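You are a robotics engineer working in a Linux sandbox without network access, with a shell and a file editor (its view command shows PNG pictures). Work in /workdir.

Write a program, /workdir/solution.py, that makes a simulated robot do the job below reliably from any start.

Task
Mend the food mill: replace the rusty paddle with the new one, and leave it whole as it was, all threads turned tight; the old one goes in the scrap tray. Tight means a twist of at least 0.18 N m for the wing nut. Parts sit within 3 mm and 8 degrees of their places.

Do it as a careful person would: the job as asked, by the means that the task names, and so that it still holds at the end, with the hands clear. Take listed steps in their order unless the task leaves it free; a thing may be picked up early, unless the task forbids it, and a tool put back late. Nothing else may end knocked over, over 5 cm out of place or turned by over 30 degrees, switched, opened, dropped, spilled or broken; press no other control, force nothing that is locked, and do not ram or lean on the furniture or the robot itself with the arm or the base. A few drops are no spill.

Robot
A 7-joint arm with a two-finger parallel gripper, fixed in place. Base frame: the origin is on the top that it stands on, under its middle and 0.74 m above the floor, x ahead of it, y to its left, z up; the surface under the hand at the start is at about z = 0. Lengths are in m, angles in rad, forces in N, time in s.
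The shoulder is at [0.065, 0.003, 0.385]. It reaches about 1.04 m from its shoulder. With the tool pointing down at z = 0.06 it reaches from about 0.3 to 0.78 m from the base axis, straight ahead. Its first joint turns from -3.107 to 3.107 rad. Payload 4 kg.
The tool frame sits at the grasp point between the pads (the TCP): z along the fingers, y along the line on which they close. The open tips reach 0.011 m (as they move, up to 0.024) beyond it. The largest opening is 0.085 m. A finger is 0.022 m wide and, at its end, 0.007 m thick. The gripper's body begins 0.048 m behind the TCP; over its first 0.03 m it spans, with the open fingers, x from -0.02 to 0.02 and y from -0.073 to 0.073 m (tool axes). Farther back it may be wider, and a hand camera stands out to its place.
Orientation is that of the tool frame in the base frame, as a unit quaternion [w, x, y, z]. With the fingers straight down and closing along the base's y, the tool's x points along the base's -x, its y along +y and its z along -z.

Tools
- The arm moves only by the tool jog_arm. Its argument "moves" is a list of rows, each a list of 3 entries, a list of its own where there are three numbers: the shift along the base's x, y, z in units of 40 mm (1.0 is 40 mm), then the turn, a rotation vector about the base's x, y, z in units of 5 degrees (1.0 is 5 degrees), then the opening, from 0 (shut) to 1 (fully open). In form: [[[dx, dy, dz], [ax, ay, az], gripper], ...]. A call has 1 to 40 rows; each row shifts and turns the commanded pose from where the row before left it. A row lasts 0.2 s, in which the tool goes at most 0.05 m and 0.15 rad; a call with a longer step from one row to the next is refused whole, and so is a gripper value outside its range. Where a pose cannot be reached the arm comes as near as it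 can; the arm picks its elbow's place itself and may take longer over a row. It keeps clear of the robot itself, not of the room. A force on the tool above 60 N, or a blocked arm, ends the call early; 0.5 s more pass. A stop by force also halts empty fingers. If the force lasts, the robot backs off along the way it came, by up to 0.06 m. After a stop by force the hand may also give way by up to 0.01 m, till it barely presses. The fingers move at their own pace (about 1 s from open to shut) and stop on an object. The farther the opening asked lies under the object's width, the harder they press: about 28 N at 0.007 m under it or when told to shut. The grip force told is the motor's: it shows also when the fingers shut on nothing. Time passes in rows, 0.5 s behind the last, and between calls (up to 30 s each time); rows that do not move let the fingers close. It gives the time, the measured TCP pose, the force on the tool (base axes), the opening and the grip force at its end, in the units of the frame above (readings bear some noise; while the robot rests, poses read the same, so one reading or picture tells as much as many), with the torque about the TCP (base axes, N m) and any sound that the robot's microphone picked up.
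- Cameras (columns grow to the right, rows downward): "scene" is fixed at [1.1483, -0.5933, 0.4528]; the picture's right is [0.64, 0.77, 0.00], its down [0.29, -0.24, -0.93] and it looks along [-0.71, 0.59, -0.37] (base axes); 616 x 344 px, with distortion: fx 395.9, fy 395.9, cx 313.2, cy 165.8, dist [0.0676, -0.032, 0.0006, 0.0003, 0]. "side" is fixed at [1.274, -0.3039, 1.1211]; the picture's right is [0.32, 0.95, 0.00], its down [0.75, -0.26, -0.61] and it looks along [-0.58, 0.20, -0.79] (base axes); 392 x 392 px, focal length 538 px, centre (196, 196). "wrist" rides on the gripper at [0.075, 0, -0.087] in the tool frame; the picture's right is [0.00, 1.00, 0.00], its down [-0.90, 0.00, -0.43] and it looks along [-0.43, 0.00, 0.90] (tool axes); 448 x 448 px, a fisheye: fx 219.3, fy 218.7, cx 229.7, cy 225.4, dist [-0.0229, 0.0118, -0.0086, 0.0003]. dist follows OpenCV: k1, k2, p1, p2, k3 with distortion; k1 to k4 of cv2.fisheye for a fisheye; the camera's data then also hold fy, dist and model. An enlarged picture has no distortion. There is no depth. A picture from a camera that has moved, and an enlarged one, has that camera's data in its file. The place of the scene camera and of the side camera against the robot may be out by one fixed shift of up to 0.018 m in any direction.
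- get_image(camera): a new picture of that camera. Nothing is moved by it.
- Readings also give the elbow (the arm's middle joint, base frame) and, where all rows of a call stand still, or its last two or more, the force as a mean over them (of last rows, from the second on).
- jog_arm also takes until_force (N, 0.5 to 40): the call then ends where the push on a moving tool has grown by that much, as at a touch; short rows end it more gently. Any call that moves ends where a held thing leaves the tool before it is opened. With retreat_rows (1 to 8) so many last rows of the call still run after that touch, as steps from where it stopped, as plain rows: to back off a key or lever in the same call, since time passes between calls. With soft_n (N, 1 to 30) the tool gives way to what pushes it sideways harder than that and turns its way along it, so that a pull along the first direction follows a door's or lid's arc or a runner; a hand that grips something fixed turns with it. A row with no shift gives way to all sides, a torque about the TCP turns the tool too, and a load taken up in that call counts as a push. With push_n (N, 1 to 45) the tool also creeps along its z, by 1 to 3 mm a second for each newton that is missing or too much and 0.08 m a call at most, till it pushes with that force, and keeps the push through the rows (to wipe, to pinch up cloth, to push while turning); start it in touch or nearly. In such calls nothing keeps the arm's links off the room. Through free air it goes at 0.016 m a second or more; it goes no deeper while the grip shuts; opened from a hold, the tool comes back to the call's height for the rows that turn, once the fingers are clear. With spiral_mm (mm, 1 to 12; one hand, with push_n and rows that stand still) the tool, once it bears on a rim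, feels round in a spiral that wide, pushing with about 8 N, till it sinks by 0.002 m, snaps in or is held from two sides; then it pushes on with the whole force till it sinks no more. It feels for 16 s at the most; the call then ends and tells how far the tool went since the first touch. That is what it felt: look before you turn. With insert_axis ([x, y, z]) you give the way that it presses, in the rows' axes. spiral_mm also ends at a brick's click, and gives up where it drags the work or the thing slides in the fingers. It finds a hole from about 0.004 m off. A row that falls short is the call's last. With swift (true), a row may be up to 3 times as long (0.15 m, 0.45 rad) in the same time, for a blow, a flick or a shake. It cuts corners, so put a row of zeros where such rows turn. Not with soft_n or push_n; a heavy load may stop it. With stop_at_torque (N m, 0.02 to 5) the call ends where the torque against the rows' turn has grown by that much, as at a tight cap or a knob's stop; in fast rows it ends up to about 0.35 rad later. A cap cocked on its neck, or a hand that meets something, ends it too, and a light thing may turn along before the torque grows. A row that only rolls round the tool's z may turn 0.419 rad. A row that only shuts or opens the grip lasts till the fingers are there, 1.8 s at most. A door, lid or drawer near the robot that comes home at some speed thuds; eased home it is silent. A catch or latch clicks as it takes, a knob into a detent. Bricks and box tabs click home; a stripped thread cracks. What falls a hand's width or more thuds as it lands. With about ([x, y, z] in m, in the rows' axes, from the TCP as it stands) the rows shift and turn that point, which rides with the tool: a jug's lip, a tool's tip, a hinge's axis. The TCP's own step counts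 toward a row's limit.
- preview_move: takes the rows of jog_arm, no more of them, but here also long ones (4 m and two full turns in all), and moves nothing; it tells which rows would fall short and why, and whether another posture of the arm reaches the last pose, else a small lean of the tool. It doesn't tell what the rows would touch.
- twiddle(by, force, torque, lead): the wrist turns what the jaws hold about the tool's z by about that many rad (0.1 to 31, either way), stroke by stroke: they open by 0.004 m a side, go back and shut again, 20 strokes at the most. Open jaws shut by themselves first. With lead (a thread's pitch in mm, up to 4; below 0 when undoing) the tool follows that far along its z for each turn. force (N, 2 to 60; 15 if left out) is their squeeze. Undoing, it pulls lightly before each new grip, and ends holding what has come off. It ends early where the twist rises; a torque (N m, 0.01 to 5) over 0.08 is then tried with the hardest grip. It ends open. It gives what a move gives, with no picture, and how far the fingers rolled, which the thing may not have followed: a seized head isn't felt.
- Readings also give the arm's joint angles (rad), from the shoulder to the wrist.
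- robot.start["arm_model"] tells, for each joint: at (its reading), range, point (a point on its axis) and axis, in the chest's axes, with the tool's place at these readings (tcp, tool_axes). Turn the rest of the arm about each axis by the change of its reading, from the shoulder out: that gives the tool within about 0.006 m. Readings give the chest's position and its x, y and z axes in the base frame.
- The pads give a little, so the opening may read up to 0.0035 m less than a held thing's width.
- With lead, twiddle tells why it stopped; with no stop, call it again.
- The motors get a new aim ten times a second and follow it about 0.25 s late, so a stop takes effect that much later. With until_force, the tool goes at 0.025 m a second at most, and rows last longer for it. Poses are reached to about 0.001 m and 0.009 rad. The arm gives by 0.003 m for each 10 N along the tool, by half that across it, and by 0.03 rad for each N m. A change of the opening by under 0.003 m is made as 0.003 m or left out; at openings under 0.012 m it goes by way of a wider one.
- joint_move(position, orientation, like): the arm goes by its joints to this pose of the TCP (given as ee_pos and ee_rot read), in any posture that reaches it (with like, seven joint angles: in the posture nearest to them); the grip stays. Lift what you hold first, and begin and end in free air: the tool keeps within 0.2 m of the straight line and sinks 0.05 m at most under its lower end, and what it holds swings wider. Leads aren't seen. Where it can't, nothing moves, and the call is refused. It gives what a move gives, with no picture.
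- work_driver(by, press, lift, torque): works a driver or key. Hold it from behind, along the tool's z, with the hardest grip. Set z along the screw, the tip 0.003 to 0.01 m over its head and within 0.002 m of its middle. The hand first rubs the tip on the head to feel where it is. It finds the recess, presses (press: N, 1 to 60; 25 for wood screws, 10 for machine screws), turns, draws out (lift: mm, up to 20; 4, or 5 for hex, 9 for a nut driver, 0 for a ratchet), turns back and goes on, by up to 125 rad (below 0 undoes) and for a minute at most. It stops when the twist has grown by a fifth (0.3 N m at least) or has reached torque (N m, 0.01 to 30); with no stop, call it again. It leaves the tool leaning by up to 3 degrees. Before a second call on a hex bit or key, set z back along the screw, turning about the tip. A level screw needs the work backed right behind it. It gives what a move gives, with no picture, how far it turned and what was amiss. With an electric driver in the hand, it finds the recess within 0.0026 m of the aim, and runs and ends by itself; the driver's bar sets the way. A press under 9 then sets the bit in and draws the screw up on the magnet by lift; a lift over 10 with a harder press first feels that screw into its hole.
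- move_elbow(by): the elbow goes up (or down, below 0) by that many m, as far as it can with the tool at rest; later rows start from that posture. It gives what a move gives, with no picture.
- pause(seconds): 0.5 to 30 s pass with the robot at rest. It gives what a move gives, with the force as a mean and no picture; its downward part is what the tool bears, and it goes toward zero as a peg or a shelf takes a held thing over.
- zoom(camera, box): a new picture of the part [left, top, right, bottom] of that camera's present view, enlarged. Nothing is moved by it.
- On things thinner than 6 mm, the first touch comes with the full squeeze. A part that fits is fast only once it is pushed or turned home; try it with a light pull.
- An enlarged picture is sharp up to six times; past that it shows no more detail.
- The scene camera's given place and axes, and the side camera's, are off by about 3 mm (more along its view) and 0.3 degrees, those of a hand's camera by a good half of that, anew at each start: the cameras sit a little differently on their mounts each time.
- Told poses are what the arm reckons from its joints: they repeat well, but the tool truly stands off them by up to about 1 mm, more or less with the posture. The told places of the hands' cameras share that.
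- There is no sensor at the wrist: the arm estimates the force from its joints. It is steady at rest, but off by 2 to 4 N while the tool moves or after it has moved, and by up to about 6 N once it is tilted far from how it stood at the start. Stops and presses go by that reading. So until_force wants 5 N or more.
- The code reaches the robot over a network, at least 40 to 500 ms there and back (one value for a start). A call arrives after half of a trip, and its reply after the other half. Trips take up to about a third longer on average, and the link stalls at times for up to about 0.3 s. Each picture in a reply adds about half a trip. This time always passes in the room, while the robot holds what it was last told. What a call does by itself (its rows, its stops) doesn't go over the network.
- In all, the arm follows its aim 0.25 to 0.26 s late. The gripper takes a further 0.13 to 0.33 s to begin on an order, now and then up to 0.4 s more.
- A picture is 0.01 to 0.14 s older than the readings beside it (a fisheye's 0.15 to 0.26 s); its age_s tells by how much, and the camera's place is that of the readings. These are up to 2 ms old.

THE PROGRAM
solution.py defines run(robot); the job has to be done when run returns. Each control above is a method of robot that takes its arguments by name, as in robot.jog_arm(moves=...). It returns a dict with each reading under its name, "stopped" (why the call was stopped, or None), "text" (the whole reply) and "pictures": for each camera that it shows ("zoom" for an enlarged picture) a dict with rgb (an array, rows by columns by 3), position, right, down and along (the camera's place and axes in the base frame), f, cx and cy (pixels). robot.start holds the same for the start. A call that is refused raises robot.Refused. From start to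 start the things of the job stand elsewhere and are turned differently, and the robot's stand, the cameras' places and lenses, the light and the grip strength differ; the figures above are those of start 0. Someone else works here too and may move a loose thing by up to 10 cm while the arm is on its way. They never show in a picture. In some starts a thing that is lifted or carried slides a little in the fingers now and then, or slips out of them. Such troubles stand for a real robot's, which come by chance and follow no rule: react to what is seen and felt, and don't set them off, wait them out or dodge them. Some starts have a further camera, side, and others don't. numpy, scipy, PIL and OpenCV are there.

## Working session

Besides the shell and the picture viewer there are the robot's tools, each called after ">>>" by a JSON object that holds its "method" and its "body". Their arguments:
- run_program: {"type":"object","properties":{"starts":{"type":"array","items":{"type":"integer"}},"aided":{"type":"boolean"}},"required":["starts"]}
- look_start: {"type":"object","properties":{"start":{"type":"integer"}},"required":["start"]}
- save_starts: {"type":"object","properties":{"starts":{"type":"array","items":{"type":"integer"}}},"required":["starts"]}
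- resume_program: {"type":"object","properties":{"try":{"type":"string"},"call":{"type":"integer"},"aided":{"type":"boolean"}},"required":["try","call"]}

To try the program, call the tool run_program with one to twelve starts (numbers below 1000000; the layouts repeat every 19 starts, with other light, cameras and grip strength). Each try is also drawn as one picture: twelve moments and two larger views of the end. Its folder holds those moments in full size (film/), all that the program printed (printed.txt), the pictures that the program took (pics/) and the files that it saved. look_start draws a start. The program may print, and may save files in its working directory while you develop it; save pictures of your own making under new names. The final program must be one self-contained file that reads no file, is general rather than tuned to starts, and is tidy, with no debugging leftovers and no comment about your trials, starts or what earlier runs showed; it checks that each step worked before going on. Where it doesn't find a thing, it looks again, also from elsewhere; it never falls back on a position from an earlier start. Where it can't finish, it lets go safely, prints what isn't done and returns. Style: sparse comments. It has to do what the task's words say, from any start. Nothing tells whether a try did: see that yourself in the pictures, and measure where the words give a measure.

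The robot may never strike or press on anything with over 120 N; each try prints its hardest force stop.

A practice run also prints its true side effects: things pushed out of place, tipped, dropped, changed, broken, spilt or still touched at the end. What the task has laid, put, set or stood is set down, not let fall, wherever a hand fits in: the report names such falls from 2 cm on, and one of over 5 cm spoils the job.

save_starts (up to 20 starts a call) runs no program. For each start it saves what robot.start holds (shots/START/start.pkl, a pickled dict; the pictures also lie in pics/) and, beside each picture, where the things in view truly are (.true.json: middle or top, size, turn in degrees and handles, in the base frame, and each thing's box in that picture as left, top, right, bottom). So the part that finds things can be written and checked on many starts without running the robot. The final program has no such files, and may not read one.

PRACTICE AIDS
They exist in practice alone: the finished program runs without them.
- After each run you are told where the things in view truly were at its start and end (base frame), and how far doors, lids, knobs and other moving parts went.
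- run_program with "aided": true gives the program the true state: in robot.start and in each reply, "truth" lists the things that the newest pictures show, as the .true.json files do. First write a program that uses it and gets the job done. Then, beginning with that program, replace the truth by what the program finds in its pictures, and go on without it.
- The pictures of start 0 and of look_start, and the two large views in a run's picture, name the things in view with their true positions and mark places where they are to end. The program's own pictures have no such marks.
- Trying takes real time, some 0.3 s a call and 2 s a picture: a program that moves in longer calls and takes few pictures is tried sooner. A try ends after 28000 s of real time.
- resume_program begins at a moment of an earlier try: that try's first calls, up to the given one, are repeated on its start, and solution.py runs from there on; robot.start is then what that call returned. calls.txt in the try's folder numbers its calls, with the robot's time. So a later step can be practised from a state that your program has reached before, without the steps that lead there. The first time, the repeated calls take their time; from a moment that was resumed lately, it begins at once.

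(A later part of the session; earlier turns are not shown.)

```bash
cd /workdir && sed -n 322,670p src/4_job.py
```

```text
                break
        with suppress(Short):
            self.travel(goal, OPEN if self.held is None else None)

    def find_mill(self):
        arm = self.arm
        ahead = arm.bearing(arm.pose.p)
        for swing in (0, -0.3, 0.3, -0.7, 0.7):
            arm.reach_for(arm.overlook(ahead + swing))
            if any(self.measure_mill(guess) for _, guess in mill_guesses(arm.look())):
                return
        raise Failed('the mill is nowhere to be seen')

    def measure_mill(self, mill):
        """Views from all round give the mill's pose and how the camera sits on the hand."""
        arm, views, poses = self.arm, [], []
        shifts = (lattice(0.016, 2 * MM) + steps(6 * MM, 3 * MM)[:, None, None] * Z).reshape(-1, 3)
        for roll, height in ((0, 0.32), (-120, 0.22), (0, 0.21), (120, 0.22)):
            arm.reach_for(arm.leaned(hand(mill.p + height * Z, arm.bearing(mill.p) + roll * DEG)))
            view = arm.look(mill @ MILL.pts, 0.01)
            score, pose = view.match(MILL, [mill.turned(a * DEG * Z) for a in steps(6, 2)], shifts,
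                                     2 * MM, (5, 5, 5, 0.2, 0.2, 3))
            if score < SEEN:
                arm.reach_for(arm.leaned(arm.aim + (HIGH - height) * Z))
                return False
            mill = upright(pose.p * [1, 1, 0], pose.yaw)
            views.append(view)
            poses.append(pose)
        arm.error, self.mill.pose = calibrate(views, poses)
        return True

    def match(self, view, thing, pose, spread, swing=np.pi, sunk=0.0):
        """Fits a standing thing that is up to spread aside, swing turned and sunk higher or lower."""
        step = np.clip(max(spread / 10, thing.model.radius / 60), MM, 4 * MM)
        angles = steps(min(swing, thing.period / 2), step / thing.model.radius)
        shifts = (lattice(spread, step) + steps(sunk, step)[:, None, None] * Z).reshape(-1, 3)
        side, tilt = max(spread / MM, 0.3), 4 if pose.p[2] > 0.03 else 0.3
        return view.match(thing.model, [pose.turned(a * Z) for a in angles], shifts, step,
                          (side, side, max(sunk / MM, 0.3), tilt, tilt, 10))

    def sight(self, thing, spread=5 * MM, swing=np.pi, sunk=0.0):
        """Looks from where the hand is and takes the thing's pose if it shows."""
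        view = self.arm.look(thing.pose @ thing.model.pts, spread + sunk + 4 * MM)
        score, pose = self.match(view, thing, thing.pose, spread, swing, sunk)
        if score < SEEN:
            return False
        thing.pose, P = pose, pose @ thing.body.inner
        thing.tints.extend(view.chroma(P[view.sees(P)]))
        return True

    def study(self, thing, height, yaw):
        """Measures a thing of the mill from straight above."""
        for side in (0, 90, 45, 135):
            self.peer(thing.pose.p, height, yaw + side * DEG)
            if self.sight(thing, 3 * MM):
                return
        raise Failed(f'the {thing.name} is not where it should be')

    def find_tray(self, views):
        cells = self.table.cells + 0.01 * Z
        yellow = np.any([v.sees(cells) & (yellowness(v.chroma(cells)) > 0.35) for v in views], 0)
        for blob in sorted(self.table.blobs(yellow), key=lambda b: -b.sum())[:2]:
            guess = Pose(self.table.cells[blob].mean(0))
            score, pose = max((self.match(v, self.tray, guess, 0.04) for v in views if v.sees(guess.p)),
                              key=lambda f: f[0], default=(0, None))
            if score > SEEN and blob.sum() * CELL ** 2 > 0.006:
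                self.tray.pose = pose
                return True
        return False

    def examine(self, part, p):
        """Views from three sides of a point tell whether the part lies there; gives (score, pose)."""
        arm, views = self.arm, []
        height, out = RIM_TOP if self.by_mill(p) else 0.02, p - self.mill.pose.p
        middle = p + np.interp(flat(out), [0.07, 0.1, 0.2], [0, 0.6, 0]) * out
        for side in (-120, 0, 120):
            self.peer(middle + 0.055 * heading(arm.bearing(p) + side * DEG), 0.25 + height / 2)
            views.append(arm.look([p, p + height * Z], part.body.radius + 0.045))
        twins = [nut.pose.p for nut in self.nuts if nut is not part and nut.pose]
        for score, pose in discover(views, part.body, np.median(part.tints, 0), p, 0.05,
                                    [self.relief, self.ground(part)], self.rng):
            P = pose @ part.body.pts
            hidden = (P[:, 2] < self.relief(P) - 6 * MM).mean() > 0.5
            if not hidden and all(np.linalg.norm(pose.p - twin) > 0.01 for twin in twins):
                return score, pose
        return 0, None

    def adopt(self, part, pose):
        if part is self.bridge and pose.tilt > np.pi / 2:
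            pose = pose @ Pose(2 * part.body.middle, turn(np.pi * X))
        part.pose = pose
        if not part.askew and pose.p[2] < 2 * MM:
            part.pose = upright(pose.p * [1, 1, 0], pose.yaw)
            self.sight(part)

    def strays(self, part, views, p):
        """Where something of about the part's size lies unexplained, the likeliest and nearest to p first."""
        table, hulls = self.table, [thing.hull() for thing in self.things if thing.pose]
        cells = table.cells + 8 * MM * Z
        shown = [v.sees(cells) & ~np.any([v.behind(cells, hull) for hull in hulls], 0) for v in views]
        odd = table.covered(views, 8 * MM) & np.any(shown, 0) & (table.leeway(cells) > 0.015)
        odd &= abs(flat(cells - self.arm.shoulder) - 0.58) < 0.34
        size = np.ptp(part.body.pts, axis=0)[:2].prod() / CELL ** 2
        blobs = [(blob.sum() / size, table.cells[blob].mean(0)) for blob in table.blobs(odd)]
        blobs.sort(key=lambda b: 0.05 * abs(np.log(b[0] / 0.6)) + flat(b[1] - p))
        return [spot for share, spot in blobs if 0.12 < share < 5][:6]

    def hunt(self, part, p, views=None):
        """Looks closely at whatever lies about unexplained, then round p and in and about the mill."""
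        p, tried, best, part.pose = p * [1, 1, 0], [], (0, None), None
        hiding = [r * heading(a * DEG) for r, n in ((0.04, 4), (0.11, 6)) for a in np.arange(0.5, n) * 360 / n]
        hiding = sorted(self.mill.pose @ hiding, key=lambda spot: flat(spot - p))
        for swing in (None, 0, 0.25, -0.25):
            if swing is not None:
                views = self.overview(swing)
                self.find_tray(views)
            elif views is None:
                self.peer(p, 0.3)
                views = [self.arm.look()]
            tried *= bool(swing)
            for spot in self.strays(part, views, p) + [p] + hiding * (swing is not None):
                if all(flat(spot - other) > 0.02 for other in tried):
                    best = max(best, self.examine(part, spot), key=lambda f: f[0])
                    tried.append(spot)
                if best[0] > 1.1 * SEEN:
                    return self.adopt(part, best[1])
            if best[0] > 0.8 * SEEN and swing is not None:
                return self.adopt(part, best[1])
        raise Failed(f'the {part.name} is nowhere to be seen')

    def confirm(self, part):
        """Sees whether a part is where it should be, and finds it if not."""
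        if self.sight(part):
            return True
        self.peer(part.pose.p, 0.24)
        if not self.sight(part, 0.015, np.pi, 0.01 * self.seated(part)):
            self.hunt(part, part.pose.p)
        return False

    def survey(self):
        self.arm.wake()
        self.find_mill()
        mill = self.mill.pose
        for swing in (0, 0.25, -0.25):
            views = self.overview(swing)
            self.table = Table(mill.p, views)
            if self.find_tray(views):
                break
        else:
            raise Failed('the scrap tray is nowhere to be seen')
        self.table.chart(views, self.posts())
        self.crank.pose, self.bridge.pose = mill + SHOULDER * Z, mill + RIM_TOP * Z
        for nut, side in zip(self.nuts, (1, -1)):
            nut.pose = mill @ Pose([side * STUD, 0, BRIDGE_TOP])
            self.study(nut, 0.19, mill.yaw)
        self.study(self.crank, 0.21, mill.yaw)
        self.studs = [nut.pose.p * [1, 1, 0] for nut in self.nuts]
        along = self.studs[0] - self.studs[1]
        self.mill.pose = upright(np.mean(self.studs, 0), np.arctan2(along[1], along[0]))
        self.bridge.pose = self.mill.pose + RIM_TOP * Z
        self.old.pose = upright(self.mill.pose.p + PIN * Z, self.crank.pose.yaw)
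        self.home = {self.bridge: self.bridge.pose, self.crank: level(self.crank.pose)}
        self.hunt(self.new, mill.p, views)

    def gauge(self):
        """Measures how the held part sits in the fingers. One view tells depth poorly, so a slide
        straight down is taken as long as it explains the picture about as well as any other."""
        arm, part = self.arm, self.held
        for slide, pitch in ((4 * MM, 0), (12 * MM, 16), (24 * MM, 32)):
            view = arm.look(arm.pose @ self.hold @ part.model.pts, slide + 2 * MM)
            pose, step = arm.pose @ self.hold, max(MM, slide / 10)
            x, y, z = arm.pose.R.T
            rolls = steps(30, 3) * DEG if part.body is PADDLE_BODY else [0]
            if part in self.nuts:
                rolls = steps(21, 3) * DEG - wrap(pose.yaw - arm.pose.yaw, np.pi)
            poses = [pose.turned(b * pose.R[:, 2]) for b in rolls]
            sunk = view.match(part.model, poses, steps(slide, step)[:, None] * Z, step,
                              (0.15, 0.7, 3, 0.7, 1, 4), arm.pose.R)
            poses = [p.turned(a * DEG * y, arm.pose.p + 0.015 * z) for a in steps(pitch, 4) for p in poses]
            free = view.match(part.model, poses, lattice(slide, step, x, z), step,
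                              (3, 0.7, 3, 0.7, 4, 4), arm.pose.R)
            score, pose = sunk if sunk[0] > free[0] - 0.08 else free
            if score > 1.15 * SEEN:
                self.hold = arm.pose.inv() @ pose
                return
        if abs(arm.gap - part.width) > 4 * MM:
            raise Lost(f'the {part.name} is not in the fingers')

    # Choosing places and grasps

    def spots(self, every, farthest):
        """Bare points of the table in front of the arm."""
        spots = self.table.cells[::every, ::every].reshape(-1, 3)
        spots = spots[(flat(spots - self.arm.shoulder) > 0.36) & (flat(spots - self.arm.shoulder) < farthest)]
        return spots[(self.table.at(self.table.free, spots) > 0.03) & (self.table.leeway(spots) > 0)]

    def berths(self, part):
        """Free spots of the table near the mill, the best for each heading of the part."""
        table, mill, spots = self.table, self.mill.pose.p, self.spots(3, 0.62)
        penalty = flat(spots - mill) + 3 * (0.13 - table.leeway(spots)).clip(0)
        posts = self.posts(part)
        posts[:, 3] += 0.02 * (posts[:, 3] > 0.13)
        found = []
        for yaw in np.arange(0, 360, 30) * DEG:
            own = part.posts(upright(NIL, yaw))
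            room = (self.room(spots[:, None] + own[:, :3], posts) - own[:, 3]).min(1)
            worth = 8 * room.clip(None, 0.065) - penalty
            if room[worth.argmax()] > 0.02:
                found.append((worth.max(), upright(spots[worth.argmax()], yaw)))
        if not found:
            raise Failed(f'there is no room on the table for the {part.name}')
        best = max(worth for worth, _ in found)
        return [(3 * (best - worth), pose) for worth, pose in found]

    def stands(self, part):
        """Poses on the table, as near upright as the hand can hold a fallen part, its top leaning outward."""
        arm, posts, found = self.arm, self.posts(part), []
        raised = righting(self.hold)[1] @ self.hold
        for spot in self.spots(9, 0.7):
            for yaw in np.arange(0, 360, 30) * DEG:
                pose = raised.turned(yaw * Z)
                pose += spot - pose @ part.body.middle * [1, 1, 0] - (pose @ part.body.pts)[:, 2].min() * Z
                room = min(self.room(pose @ part.body.pts[::5], posts).min(), 0.07)
                if room > 0.03:
                    inward = np.sin(pose.tilt) - pose.R[:, 2] @ heading(arm.bearing(spot))
                    found.append((flat(spot - arm.pose.p) - 20 * room + inward, pose))
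        if not found:
            raise Failed(f'there is no room on the table for the {part.name}')
        return found

    def tray_spots(self, part):
        inside = lattice(0.02, 2 * MM)
        spots = self.tray.pose @ inside
        room = np.minimum(0.075 - abs(inside).max(1), aside(spots, self.mill.posts()[:3]).min(-1))
        spot = spots[(room.clip(None, 0.066) - 0.05 * flat(inside)).argmax()] * [1, 1, 0] + TRAY_FLOOR * Z
        return [(0, upright(spot, yaw * DEG)) for yaw in range(0, 360, 15)]

    def strain(self, pose, opening, posts):
        """The cost of a pose of the hand; infinite where the arm can't take it."""
        arm = self.arm
        roll = abs(arm.roll(pose))
        if roll > 165 * DEG or not arm.reaches(pose):
            return np.inf
        P, r = hand_balls(pose, opening)
        cost = 0.1 * roll ** 2 + 40 * self.crowding(pose, opening, posts)
        cost += 1000 * (4 * MM + r - P[:, 2])[2:].max(initial=0)
        if pose.tilt < 179 * DEG:
            cost += 20 * max(arm.stretch(pose) - 0.69, 0) + 30 * max(0.36 - flat(arm.wrist(pose)), 0)
        return cost + 2 * roll * max(pose.R[2, 0] - 0.5, 0)

    def plan(self, part, goals, spurned):
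        """The (grasp, opening) that best suits both the part where it is and one of the goals."""
        posts, own, starts = self.posts(part), part.posts(), []
        loose, awkward, ground = not self.seated(part), self.awkward(part), self.ground(part)
        stance, grasps = (part.pose, part.pinches()) if awkward else (level(part.pose), part.grasps)
        clearances = [(0, 0.018 if awkward else CLEAR)] + [(0.8, 0.01)] * loose
        for (cost, grasp, girth), (more, clearance) in product(grasps, clearances):
            pose, opening = stance @ grasp, girth + clearance
            more += 1.5 * sum(near(pose, other, 0.01, 25 * DEG) and abs(opening - gap) < 4 * MM
                              for other, gap in spurned)
            more += 300 * loose * (self.sunk(hand_skin(pose, opening), ground) - 3 * MM).max(initial=0)
            beside = own[(flat(own[:, :3] - pose @ (0.015 * Z)) > 0.035) & part.askew]
            starts.append((cost + more + self.strain(pose, opening, np.r_[posts, beside]), grasp, opening))
        best, choice = np.inf, None
        for cost, grasp, opening in sorted(starts, key=lambda s: s[0]):
            if cost >= best:
                break
            if awkward:
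                cost += 3 * righting(grasp.inv())[0]
            else:
                cost += min(more + self.strain(goal @ grasp, part.opening, posts) for more, goal in goals)
            if cost < best:
                best, choice = cost, (grasp, opening)
        return choice

    def choose(self, goals):
        """The goal that best suits the way the part is held, as (cost, pose)."""
        arm, posts, costs = self.arm, self.posts(self.held), []
        for cost, goal in goals:
            pose = goal @ self.hold.inv()
            beyond = 100 + arm.stretch(pose) + (abs(arm.roll(pose)) > 165 * DEG)
            costs.append((cost + min(self.strain(pose, arm.gap + CLEAR, posts), beyond), goal))
        return min(costs, key=lambda c: c[0])

    # Taking and placing

    def take(self, part, goals):
        arm, spurned = self.arm, []
        if not part.pose:
            self.hunt(part, self.mill.pose.p)
        for _ in range(9):
            choice = self.plan(part, goals(part), spurned) or self.plan(part, self.berths(part), spurned)
            if choice is None:
                raise Failed(f'the {part.name} is out of reach')
            (grasp, opening), awkward = choice, self.awkward(part)
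            if not (awkward or self.approach(part, grasp, opening)):
                continue
            spurned.append((part.pose @ grasp, opening))
            if self.pinch(part, grasp, opening) if awkward else self.clasp(part, grasp):
                self.held, self.hold = part, arm.pose.inv() @ part.pose
                return
            if not self.seated(part):
                self.hunt(part, part.pose @ part.body.middle)
        if not self.seated(part) and flat(part.pose.p - self.mill.pose.p) < 0.08:
            part.pose = None
        raise Failed(f'the fingers find no hold on the {part.name}')

    def approach(self, part, grasp, opening):
        """Goes over a standing part; True if it is still as it was."""
        expected = part.pose
        self.travel(self.arm.leaned(level(part.pose) @ grasp + HOVER * Z), opening)
        if not self.confirm(part):
            return False
        half = part.pose.turned(np.pi * Z)
        if part.period < 4 and near(half, expected, 8 * MM, 10 * DEG):
            part.pose = half
        return near(part.pose, expected, 8 * MM, 10 * DEG)

    def clasp(self, part, grasp):
        """Goes down on a standing part, has a last look and shuts the fingers; True if they hold it."""
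        arm, expected, target, opening = self.arm, part.pose, level(part.pose) @ grasp, self.arm.opening
        arm.settle(target + 0.024 * Z, MM)
        if not arm.feel(-0.024 * Z, 9, 4 * MM):
            arm.settle(target, 0.7 * MM)
            if self.sight(part, 2 * MM, 0.0) and near(part.pose, expected, 3 * MM, 6 * DEG):
                arm.grip(0.0)
                if abs(arm.gap - part.width) < 4 * MM:
                    return True
                arm.grip(opening)
        self.rise(HOVER)
        return False

    def pinch(self, part, grasp, opening):
        """Feels its way along the fingers to an awkward part and shuts them; True if they hold it."""
        arm, target = self.arm, part.pose @ grasp
        start = arm.leaned(target + -0.09 * target.R[:, 2])
        with suppress(Short):
            self.travel(start, opening)
            arm.settle(Pose(start.p, target.R), MM)
            arm.feel(target.p - start.p, 9, 4 * MM)
        if near(arm.pose, target, 5 * MM, 5 * DEG):
            arm.grip(0.0)
            if 3 * MM < arm.gap < opening - 3 * MM:
                return True
            arm.grip(opening)
        arm.reach_for(start)
        return False

    def lift(self):
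```

```bash
cd /workdir && cat src/3_arm.py && cat dev/hooks.py && cat dev/drop.py && cat dev/ev.sh
```

```text
# Motion

OPEN = 0.085
WRIST = 0.31
REACH = (0.265, 0.714)
TALL = 0.29
HIGH = 0.42


class Arm:
    def __init__(self, robot):
        self.robot = robot
        start = robot.start
        self.shoulder = (np.array(start['chest position'])
                         + np.array(start['arm_model']['point'][0]) * [1, 1, 0])
        self.opening = min(OPEN, start['finger_gap'])
        self.read(start)
        self.aim = self.pose
        self.lens = start['pictures']['wrist']
        self.mount = self.pose.inv() @ camera_pose(self.lens)
        self.mounts = [self.mount]
        self.error = np.zeros(6)

    def read(self, reply):
        w, x, y, z = reply['ee_rot']
        self.pose = Pose(reply['ee_pos'], Rotation.from_quat([x, y, z, w]).as_matrix())
        self.force, self.twist = np.array(reply['wrist_force']), reply['torque'][2]
        self.gap, self.elbow = reply['finger_gap'], np.array(reply['elbow'])
        self.joints, self.stopped = reply['joint angles'], reply['stopped']
        self.rested = False

    def bearing(self, p):
        return np.arctan2(p[1] - self.shoulder[1], p[0] - self.shoulder[0])

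    def roll(self, pose):
        """About the last joint's angle: zero with the camera facing away from the base."""
        return wrap(pose.yaw - self.bearing(pose.p))

    def wrist(self, pose):
        """Where the wrist is, from the shoulder."""
        return pose.p - WRIST * pose.R[:, 2] - self.shoulder

    def stretch(self, pose):
        return np.linalg.norm(self.wrist(pose))

    def reaches(self, pose):
        return REACH[0] < self.stretch(pose) < REACH[1]

    def leaned(self, pose, about=None):
        """The pose, leaned as little as brings it within reach."""
        axis = heading(self.bearing(pose.p) - np.pi / 2)
        for lean in sorted(steps(40, 1), key=abs):
            if self.reaches(pose.turned(lean * DEG * axis, about)):
                return pose.turned(lean * DEG * axis, about)
        return pose

    def run(self, rows, **options):
        """Rows are (pose, opening). True unless the motion was stopped."""
        for i in range(0, len(rows), 40):
            moves = []
            for pose, opening in rows[i:i + 40]:
                moves.append([((pose.p - self.aim.p) / 0.04).tolist(),
                              (rotvec(pose.R @ self.aim.R.T) / (5 * DEG)).tolist(),
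                              float(opening / OPEN)])
                self.aim, self.opening = pose, opening
            self.read(self.robot.jog_arm(moves=moves, **options))
            if self.stopped or 'push_n' in options:
                self.aim = self.pose
            if self.stopped:
                if 'left the tool' in self.stopped:
                    raise Lost('it slipped out of the fingers')
                return False
        return True

    def path(self, a, b, step=0.04, spin=0.14):
        """Poses from a to b, on an arc about the base, never through the wrist's stop."""
        def unpack(pose):
            tilt = rotvec(hand(NIL, pose.yaw).R.T @ pose.R)
            return np.r_[self.bearing(pose.p), flat(pose.p - self.shoulder), pose.p[2],
                         self.roll(pose), tilt]

        u, v = unpack(a), unpack(b)
        if abs(wrap(v[3] - u[3])) < 10 * DEG:
            v[3] = u[3] + wrap(v[3] - u[3])
        d = v - u
        length = np.linalg.norm([d[0] * max(u[1], v[1]), d[1], d[2]])
        angle = abs(d[0] + d[3]) + np.linalg.norm(d[4:])
        n = max(1, int(np.ceil(max(length / step, angle / spin))))
        poses = []
        for k in range(1, n + 1):
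            w = u + d * k / n
            p = self.shoulder * [1, 1, 0] + w[1] * heading(w[0]) + w[2] * Z
            poses.append(hand(p, w[0] + w[3]) @ Pose(NIL, turn(w[4:])))
        return poses

    def move(self, *goals, opening=None, step=0.04, rest=False):
        opening = self.opening if opening is None else opening
        poses = [self.aim]
        for goal in goals:
            poses += poses[-1:] * (len(poses) > 1) + self.path(poses[-1], goal, step)
        poses = poses[1:] + poses[-1:] * 2 * rest
        for _ in range(4):
            if self.run([(pose, opening) for pose in poses]):
                break
            if "robot's body" not in self.stopped:
                raise Failed('the hand met something: ' + self.stopped)
            k = np.argmin([np.linalg.norm(pose @ (0.1 * X) - self.pose @ (0.1 * X)) for pose in poses])
            poses = self.path(self.aim, poses[k], 0.01, 0.05) + poses[k:]
        self.rested = rest
        if not near(self.pose, goals[-1], 8 * MM, 5 * DEG):
            self.aim = self.pose
            raise Short('the hand fell short of its goal')

    def reach_for(self, *goals, **options):
        """Comes as near as it can."""
        with suppress(Short):
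            self.move(*goals, rest=True, **options)

    def settle(self, goal, within=0.5 * MM):
        """Goes to a pose and corrects what the joints' friction leaves over."""
        self.move(goal, step=0.02, rest=True)
        for _ in range(5):
            shift, spin = goal.p - self.pose.p, rotvec(goal.R @ self.pose.R.T)
            if flat(shift) < within and abs(shift[2]) < 1.4 * within and abs(spin[2]) < within / 0.08:
                break
            self.run([(self.aim.turned(0.7 * spin) + 0.7 * shift, self.opening)])
        self.aim = Pose((self.aim.p + goal.p) / 2, self.aim.R)

    def grip(self, opening):
        self.run([(self.aim, opening)] * 2)

    def feel(self, shift, force=6.0, step=2 * MM):
        """Goes on till something bears; True if it did."""
        n = max(1, int(np.ceil(np.linalg.norm(shift) / step)))
        rows = [(self.aim + shift * k / n, self.opening) for k in range(1, n + 1)]
        return not self.run(rows, until_force=force)

    def spin_rows(self, start, angle, opening, step=0.39, about=None):
        n = max(1, int(np.ceil(abs(angle) / step)))
        return [(start.turned(angle * k / n * Z, about), opening) for k in range(1, n + 1)]

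    def raise_elbow(self):
        """Turning the wrist lets the elbow drift aside and down; this brings it back."""
        side = heading(self.bearing(self.pose.p) + np.pi / 2)
        if abs((self.elbow - self.shoulder) @ side) > 0.16:
            with suppress(self.robot.Refused):
                self.read(self.robot.move_elbow(by=0.3))
                self.aim = self.pose

    def overlook(self, bearing, radius=0.5):
        return hand(self.shoulder * [1, 1, 0] + radius * heading(bearing) + HIGH * Z, bearing)

    @property
    def flipped(self):
        return self.pose.tilt > 140 * DEG and (self.joints[1] < 0 or abs(self.joints[4]) > 1.7)

    def unfold(self):
        """Goes back to the usual posture, high over the table, if the shoulder or the wrist has flipped."""
        for swing, radius in ((0, 0.46), (0.3, 0.52), (-0.3, 0.52), (0, 0.6)):
            if not self.flipped:
                return
            self.reach_for(self.leaned(self.aim + (HIGH - self.aim.p[2]) * Z))
            bearing = np.clip(self.bearing(self.pose.p), -1.2, 1.2) + swing
            goal = self.overlook(bearing, radius)
            x, y, z, w = Rotation.from_matrix(goal.R).as_quat()
            with suppress(self.robot.Refused):
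                self.read(self.robot.joint_move(position=goal.p.tolist(), orientation=[w, x, y, z],
                                                like=[bearing, 0.5, 0, 1.3, 0, 1.3, 0]))
                self.aim = self.pose

    def wake(self):
        """Opens the hand high over the table, with the wrist in the middle of its range."""
        if self.aim.p[2] < TALL + 0.01:
            self.reach_for(self.aim + (TALL + 0.02 - self.aim.p[2]) * Z)
        self.unfold()
        self.run(self.spin_rows(self.aim, -self.joints[6], OPEN))
        self.raise_elbow()

    def picture(self, points, margin):
        size = self.lens['rgb'].shape[1]
        if points is not None:
            around = np.asarray(points)[:, None] + margin * np.array([X, -X, Y, -Y])
            uv = project(self.lens, self.pose @ self.mount, around.reshape(-1, 3))
            half = max(np.ptp(uv, axis=0).max() / 2, size / 12)
            if half < 0.27 * size:
                middle = ((uv.min(0) + uv.max(0)) / 2).clip(half + 20, size - half - 20)
                box = np.rint(np.r_[middle - half, middle + half]).astype(int).tolist()
                return self.robot.zoom(camera='wrist', box=box)['pictures']['zoom']
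        return self.robot.get_image(camera='wrist')['pictures']['wrist']

    def look(self, points=None, margin=0.0):
        """A wrist picture taken at rest, enlarged to just hold the points if there are any."""
        if not self.rested:
            self.run([(self.aim, self.opening)])
        pic = self.picture(points, margin)
        self.mounts.append(self.pose.inv() @ camera_pose(pic))
        self.mount = Pose(np.median([m.p for m in self.mounts], 0),
                          turn(np.median([rotvec(m.R) for m in self.mounts], 0)))
        view = View(pic, self.mount, self.error, self.gap)
        self.pose, self.rested = view.tool, True
        return view

    def viewpoint(self, p, yaw, height):
        """The hand's pose with the camera at a height straight over a point."""
        pose = hand(NIL, yaw)
        eye = p + height * Z
        return self.leaned(pose + (eye - pose @ self.mount.p), eye)


# ---- dev hooks
import time as _time, pickle as _pk
_LOG = open('log.txt', 'w')
_S = dict(clock=0.0, n=0, pics=0, truth={})
def _log(*a):
    print(f"[{_S['n']:4d} {_S['clock']:6.1f}]", *a, file=_LOG, flush=True)
def _fmt(p):
    if p is None: return 'None'
    return f"({p.p[0]*1000:.1f},{p.p[1]*1000:.1f},{p.p[2]*1000:.1f} y{p.yaw/DEG:.1f} t{p.tilt/DEG:.1f})"
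class _Robot:
    def __init__(self, r): self.r = r; self.start = r.start; self.Refused = r.Refused
    def __getattr__(self, k):
        f = getattr(self.r, k)
        def g(**kw):
            _S['n'] += 1
            try: rep = f(**kw)
            except self.Refused as e:
                _log('REFUSED', k, e); raise
            _S['clock'] = rep.get('clock', _S['clock'])
            if rep.get('truth'): _S['truth'] = rep['truth']
            o = {a: b for a, b in kw.items() if a not in ('moves', 'box', 'camera')}
            if 'ee_pos' in rep and k != 'move_elbow' and (o or len(kw.get('moves', [])) == 1 and abs(kw['moves'][0][1][2]) > .3 or rep['stopped'] or 'short' in rep['text']):
                _log('   ', k, o, 'n', len(kw.get('moves', [])), np.round(np.array(rep['ee_pos'])*1000, 1), 'F', np.round(rep['wrist_force'], 1), 'T', rep['torque'][2], 'gap', round(rep['finger_gap']*1000, 1), '|', (rep['stopped'] or '')[:90], '|', ' '.join(l for l in rep['text'].split('\n') if 'short' in l or 'sound' in l or 'heard' in l)[:200])
            return rep
        return g
def _wrap(cls, name, after=None):
    f = getattr(cls, name)
    def g(self, *a, **k):
        names = ' '.join(x.name for x in a if isinstance(x, Thing))
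        if not after: _log('>', name, names)
        try: r = f(self, *a, **k)
        except Failed as e:
            _log('!', name, type(e).__name__, e); raise
        if after: after(self, r, *a, **k)
        return r
    setattr(cls, name, g)
_MODELS = {id(v): k for k, v in list(globals().items()) if isinstance(v, Edges)}
_FITS = []
def _m(self, r, model, *a, **k):
    _log('  match', _MODELS.get(id(model)), f'{r[0]:.2f}', _fmt(r[1]), 'pic', getattr(self, 'n', None))
    _FITS.append((getattr(self, 'n', None), _MODELS.get(id(model)), r[0], r[1].p, r[1].R, self.pose.p, self.pose.R, self.gap))
    _pk.dump(_FITS, open('fits.pkl', 'wb'))
_wrap(View, 'match', _m)
def _p(self, r, *a, **k): _S['pics'] += 1
_wrap(Arm, 'picture', _p)
def _l(self, r, *a, **k): r.n = _S['pics']
_wrap(Arm, 'look', _l)
np.set_printoptions(suppress=True, linewidth=200)
_wrap(Arm, 'settle', lambda s, r, goal, *a: _log('  settled', np.round((s.pose.p-goal.p)*1000, 2), np.round(rotvec(s.pose.R@goal.R.T)/DEG, 2), 'at', _fmt(goal), 'roll', round(s.roll(goal)/DEG)))
_wrap(Arm, 'grip', lambda s, r, o: _log('  grip', round(o*1000), 'gap', round(s.gap*1000, 1), 'F', np.round(s.force, 1), 'T', s.twist, 'j', np.round(s.joints, 2)))
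_wrap(Job, 'gauge', lambda s, r: _log('  hold', np.round(s.hold.p*1000, 2), 'axis', np.round(np.arcsin(s.hold.R[:2, 2])/DEG, 1), 'yaw', round(s.hold.yaw/DEG, 1), 'gap', round(s.arm.gap*1000, 1)))
_wrap(Job, 'measure_mill', lambda s, r, g: _log('  cal', r, np.round(s.arm.error/np.repeat([MM, DEG], 3), 2), _fmt(s.mill.pose)))
_discover = discover
def discover(views, model, tint, p, *a):
    r = _discover(views, model, tint, p, *a)
    _log('  discover', _MODELS.get(id(model)), np.round([f[0] for f in r], 2), _fmt(r[0][1]), 'tint', np.round(tint, 2), 'near', np.round(p*1000), 'pics', [v.n for v in views])
    for v in views: _FITS.append((v.n, _MODELS.get(id(model)), r[0][0], r[0][1].p, r[0][1].R, v.pose.p, v.pose.R, v.gap))
    _pk.dump(_FITS, open('fits.pkl', 'wb'))
    return r
_wrap(Job, 'vacant', lambda s, r, p, g: _log('  vacant' if r else '  TAKEN', _fmt(g), 'pic', _S['pics']))
_wrap(Job, 'follows_pull', lambda s, r: _log('  pull', r, round(s.arm.pose.p[2]*1000, 1), round(s.arm.gap*1000, 1)))
_wrap(Job, 'press_home', lambda s, r, g: _log('  home', r, round(((s.arm.pose @ s.hold).p[2]-g.p[2])*1000, 1), np.round(s.arm.force, 1)))
for _n in ('pinch', 'stand_up', 'review', 'hunt', 'take', 'lift', 'seat', 'release', 'bring', 'set_down', 'scrap', 'fit', 'unscrew', 'screw', 'regrip', 'study', 'withdraw'):
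    if hasattr(Job, _n): _wrap(Job, _n)
_wrap(Job, 'plan', lambda s, r, p, *a: _log('  plan', r and (_fmt(r[0]), round(r[1]*1000))))
_unfold = Arm.unfold
def _uf(self):
    if self.flipped: _log('> UNFOLD', np.round(self.joints, 2))
    _unfold(self)
Arm.unfold = _uf
_run = run
def run(robot):
    t = _time.process_time()
    try: _run(_Robot(robot))
    finally: _log('end; cpu', round(_time.process_time() - t))


# ---- dev: let go of parts over the mill
_hover = Job.hover
_R = {}
class _Done(Exception): pass
def _h(self, goals, height):
    part, arm = self.held, self.arm
    rng = _R.setdefault('rng', np.random.default_rng(int(abs(arm.robot.start['ee_pos'][0]) * 1e4) + _SEED))
    if _DROPS.get(part.name, 0) and not self.awkward(part):
        _DROPS[part.name] -= 1
        pose = self.choose(goals)[1]
        away = (pose.p - self.mill.pose.p) * [1, 1, 0]
        a = np.arctan2(away[1], away[0]) + rng.normal(0, 0.6) if flat(away) > 0.05 else rng.uniform(0, 6.3)
        p = self.mill.pose.p + rng.uniform(*_SPAN) * heading(a) + 0.142 * Z
        now = arm.pose @ self.hold
        goal = upright(p, now.yaw + rng.normal(0, 0.3)) @ self.hold.inv()
        self.travel(arm.leaned(goal))
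        _log('DROP', part.name, _fmt(arm.pose @ self.hold), 'r', round(flat(p - self.mill.pose.p) * 1000))
        arm.grip(0.07); _R['t'] = _S['clock']
        raise Lost('dev drop')
    return _hover(self, goals, height)
Job.hover = _h
_steps = Job.agenda
def _st(self):
    past = False
    for name, f in _steps(self):
        past = past or name == _LAST
        def g(f=f, past=past):
            f()
            if past and not self.missing():
                self.withdraw(); print('DEV END'); raise _Done
        yield name, g
Job.agenda = _st
_pic = Arm.look
def _lk(self, *a):
    if _S['clock'] > _R.get('t', 1e9) + _LIMIT: _log('! DEV TIME LIMIT'); print('DEV TIME LIMIT'); raise _Done
    return _pic(self, *a)
Arm.look = _lk
_run2 = run
def run(robot):
    try: _run2(robot)
    except _Done: pass
#!/bin/sh
# usage: ev.sh RUN MINSCORE [starts..]  -> recovery events
r=$1; m=$2; shift 2
for d in $( [ $# -gt 0 ] && for s in "$@"; do echo runs/${r}_start$s; done || ls -d runs/${r}_start* ); do echo "== $d"
grep -E 'DROP|discover|stand_up|> pinch| ! |UNFOLD|blocked|passed its|left the|REFUSED' $d/log.txt | grep -vE 'dev drop|! (bring|set_down|take)' | sed -E 's/tint \[[^]]*\] //; s/_BODY//; s/ +/ /g; s/\[([0-9.]+) [0-9. ]*\] \(/\1 (/; s/^\[ ?([0-9]+) ([0-9]+)\.[0-9]\]/\1 \2/; s/\.[0-9]([,) ])/\1/g; s/near \[.*pics/p/' | awk -v m=$m '$3=="discover" && $5+0<m {n++; next} {if(n) printf("(%d weak) ",n); n=0; print}' | tail -n +2 | cut -c1-150; done
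```

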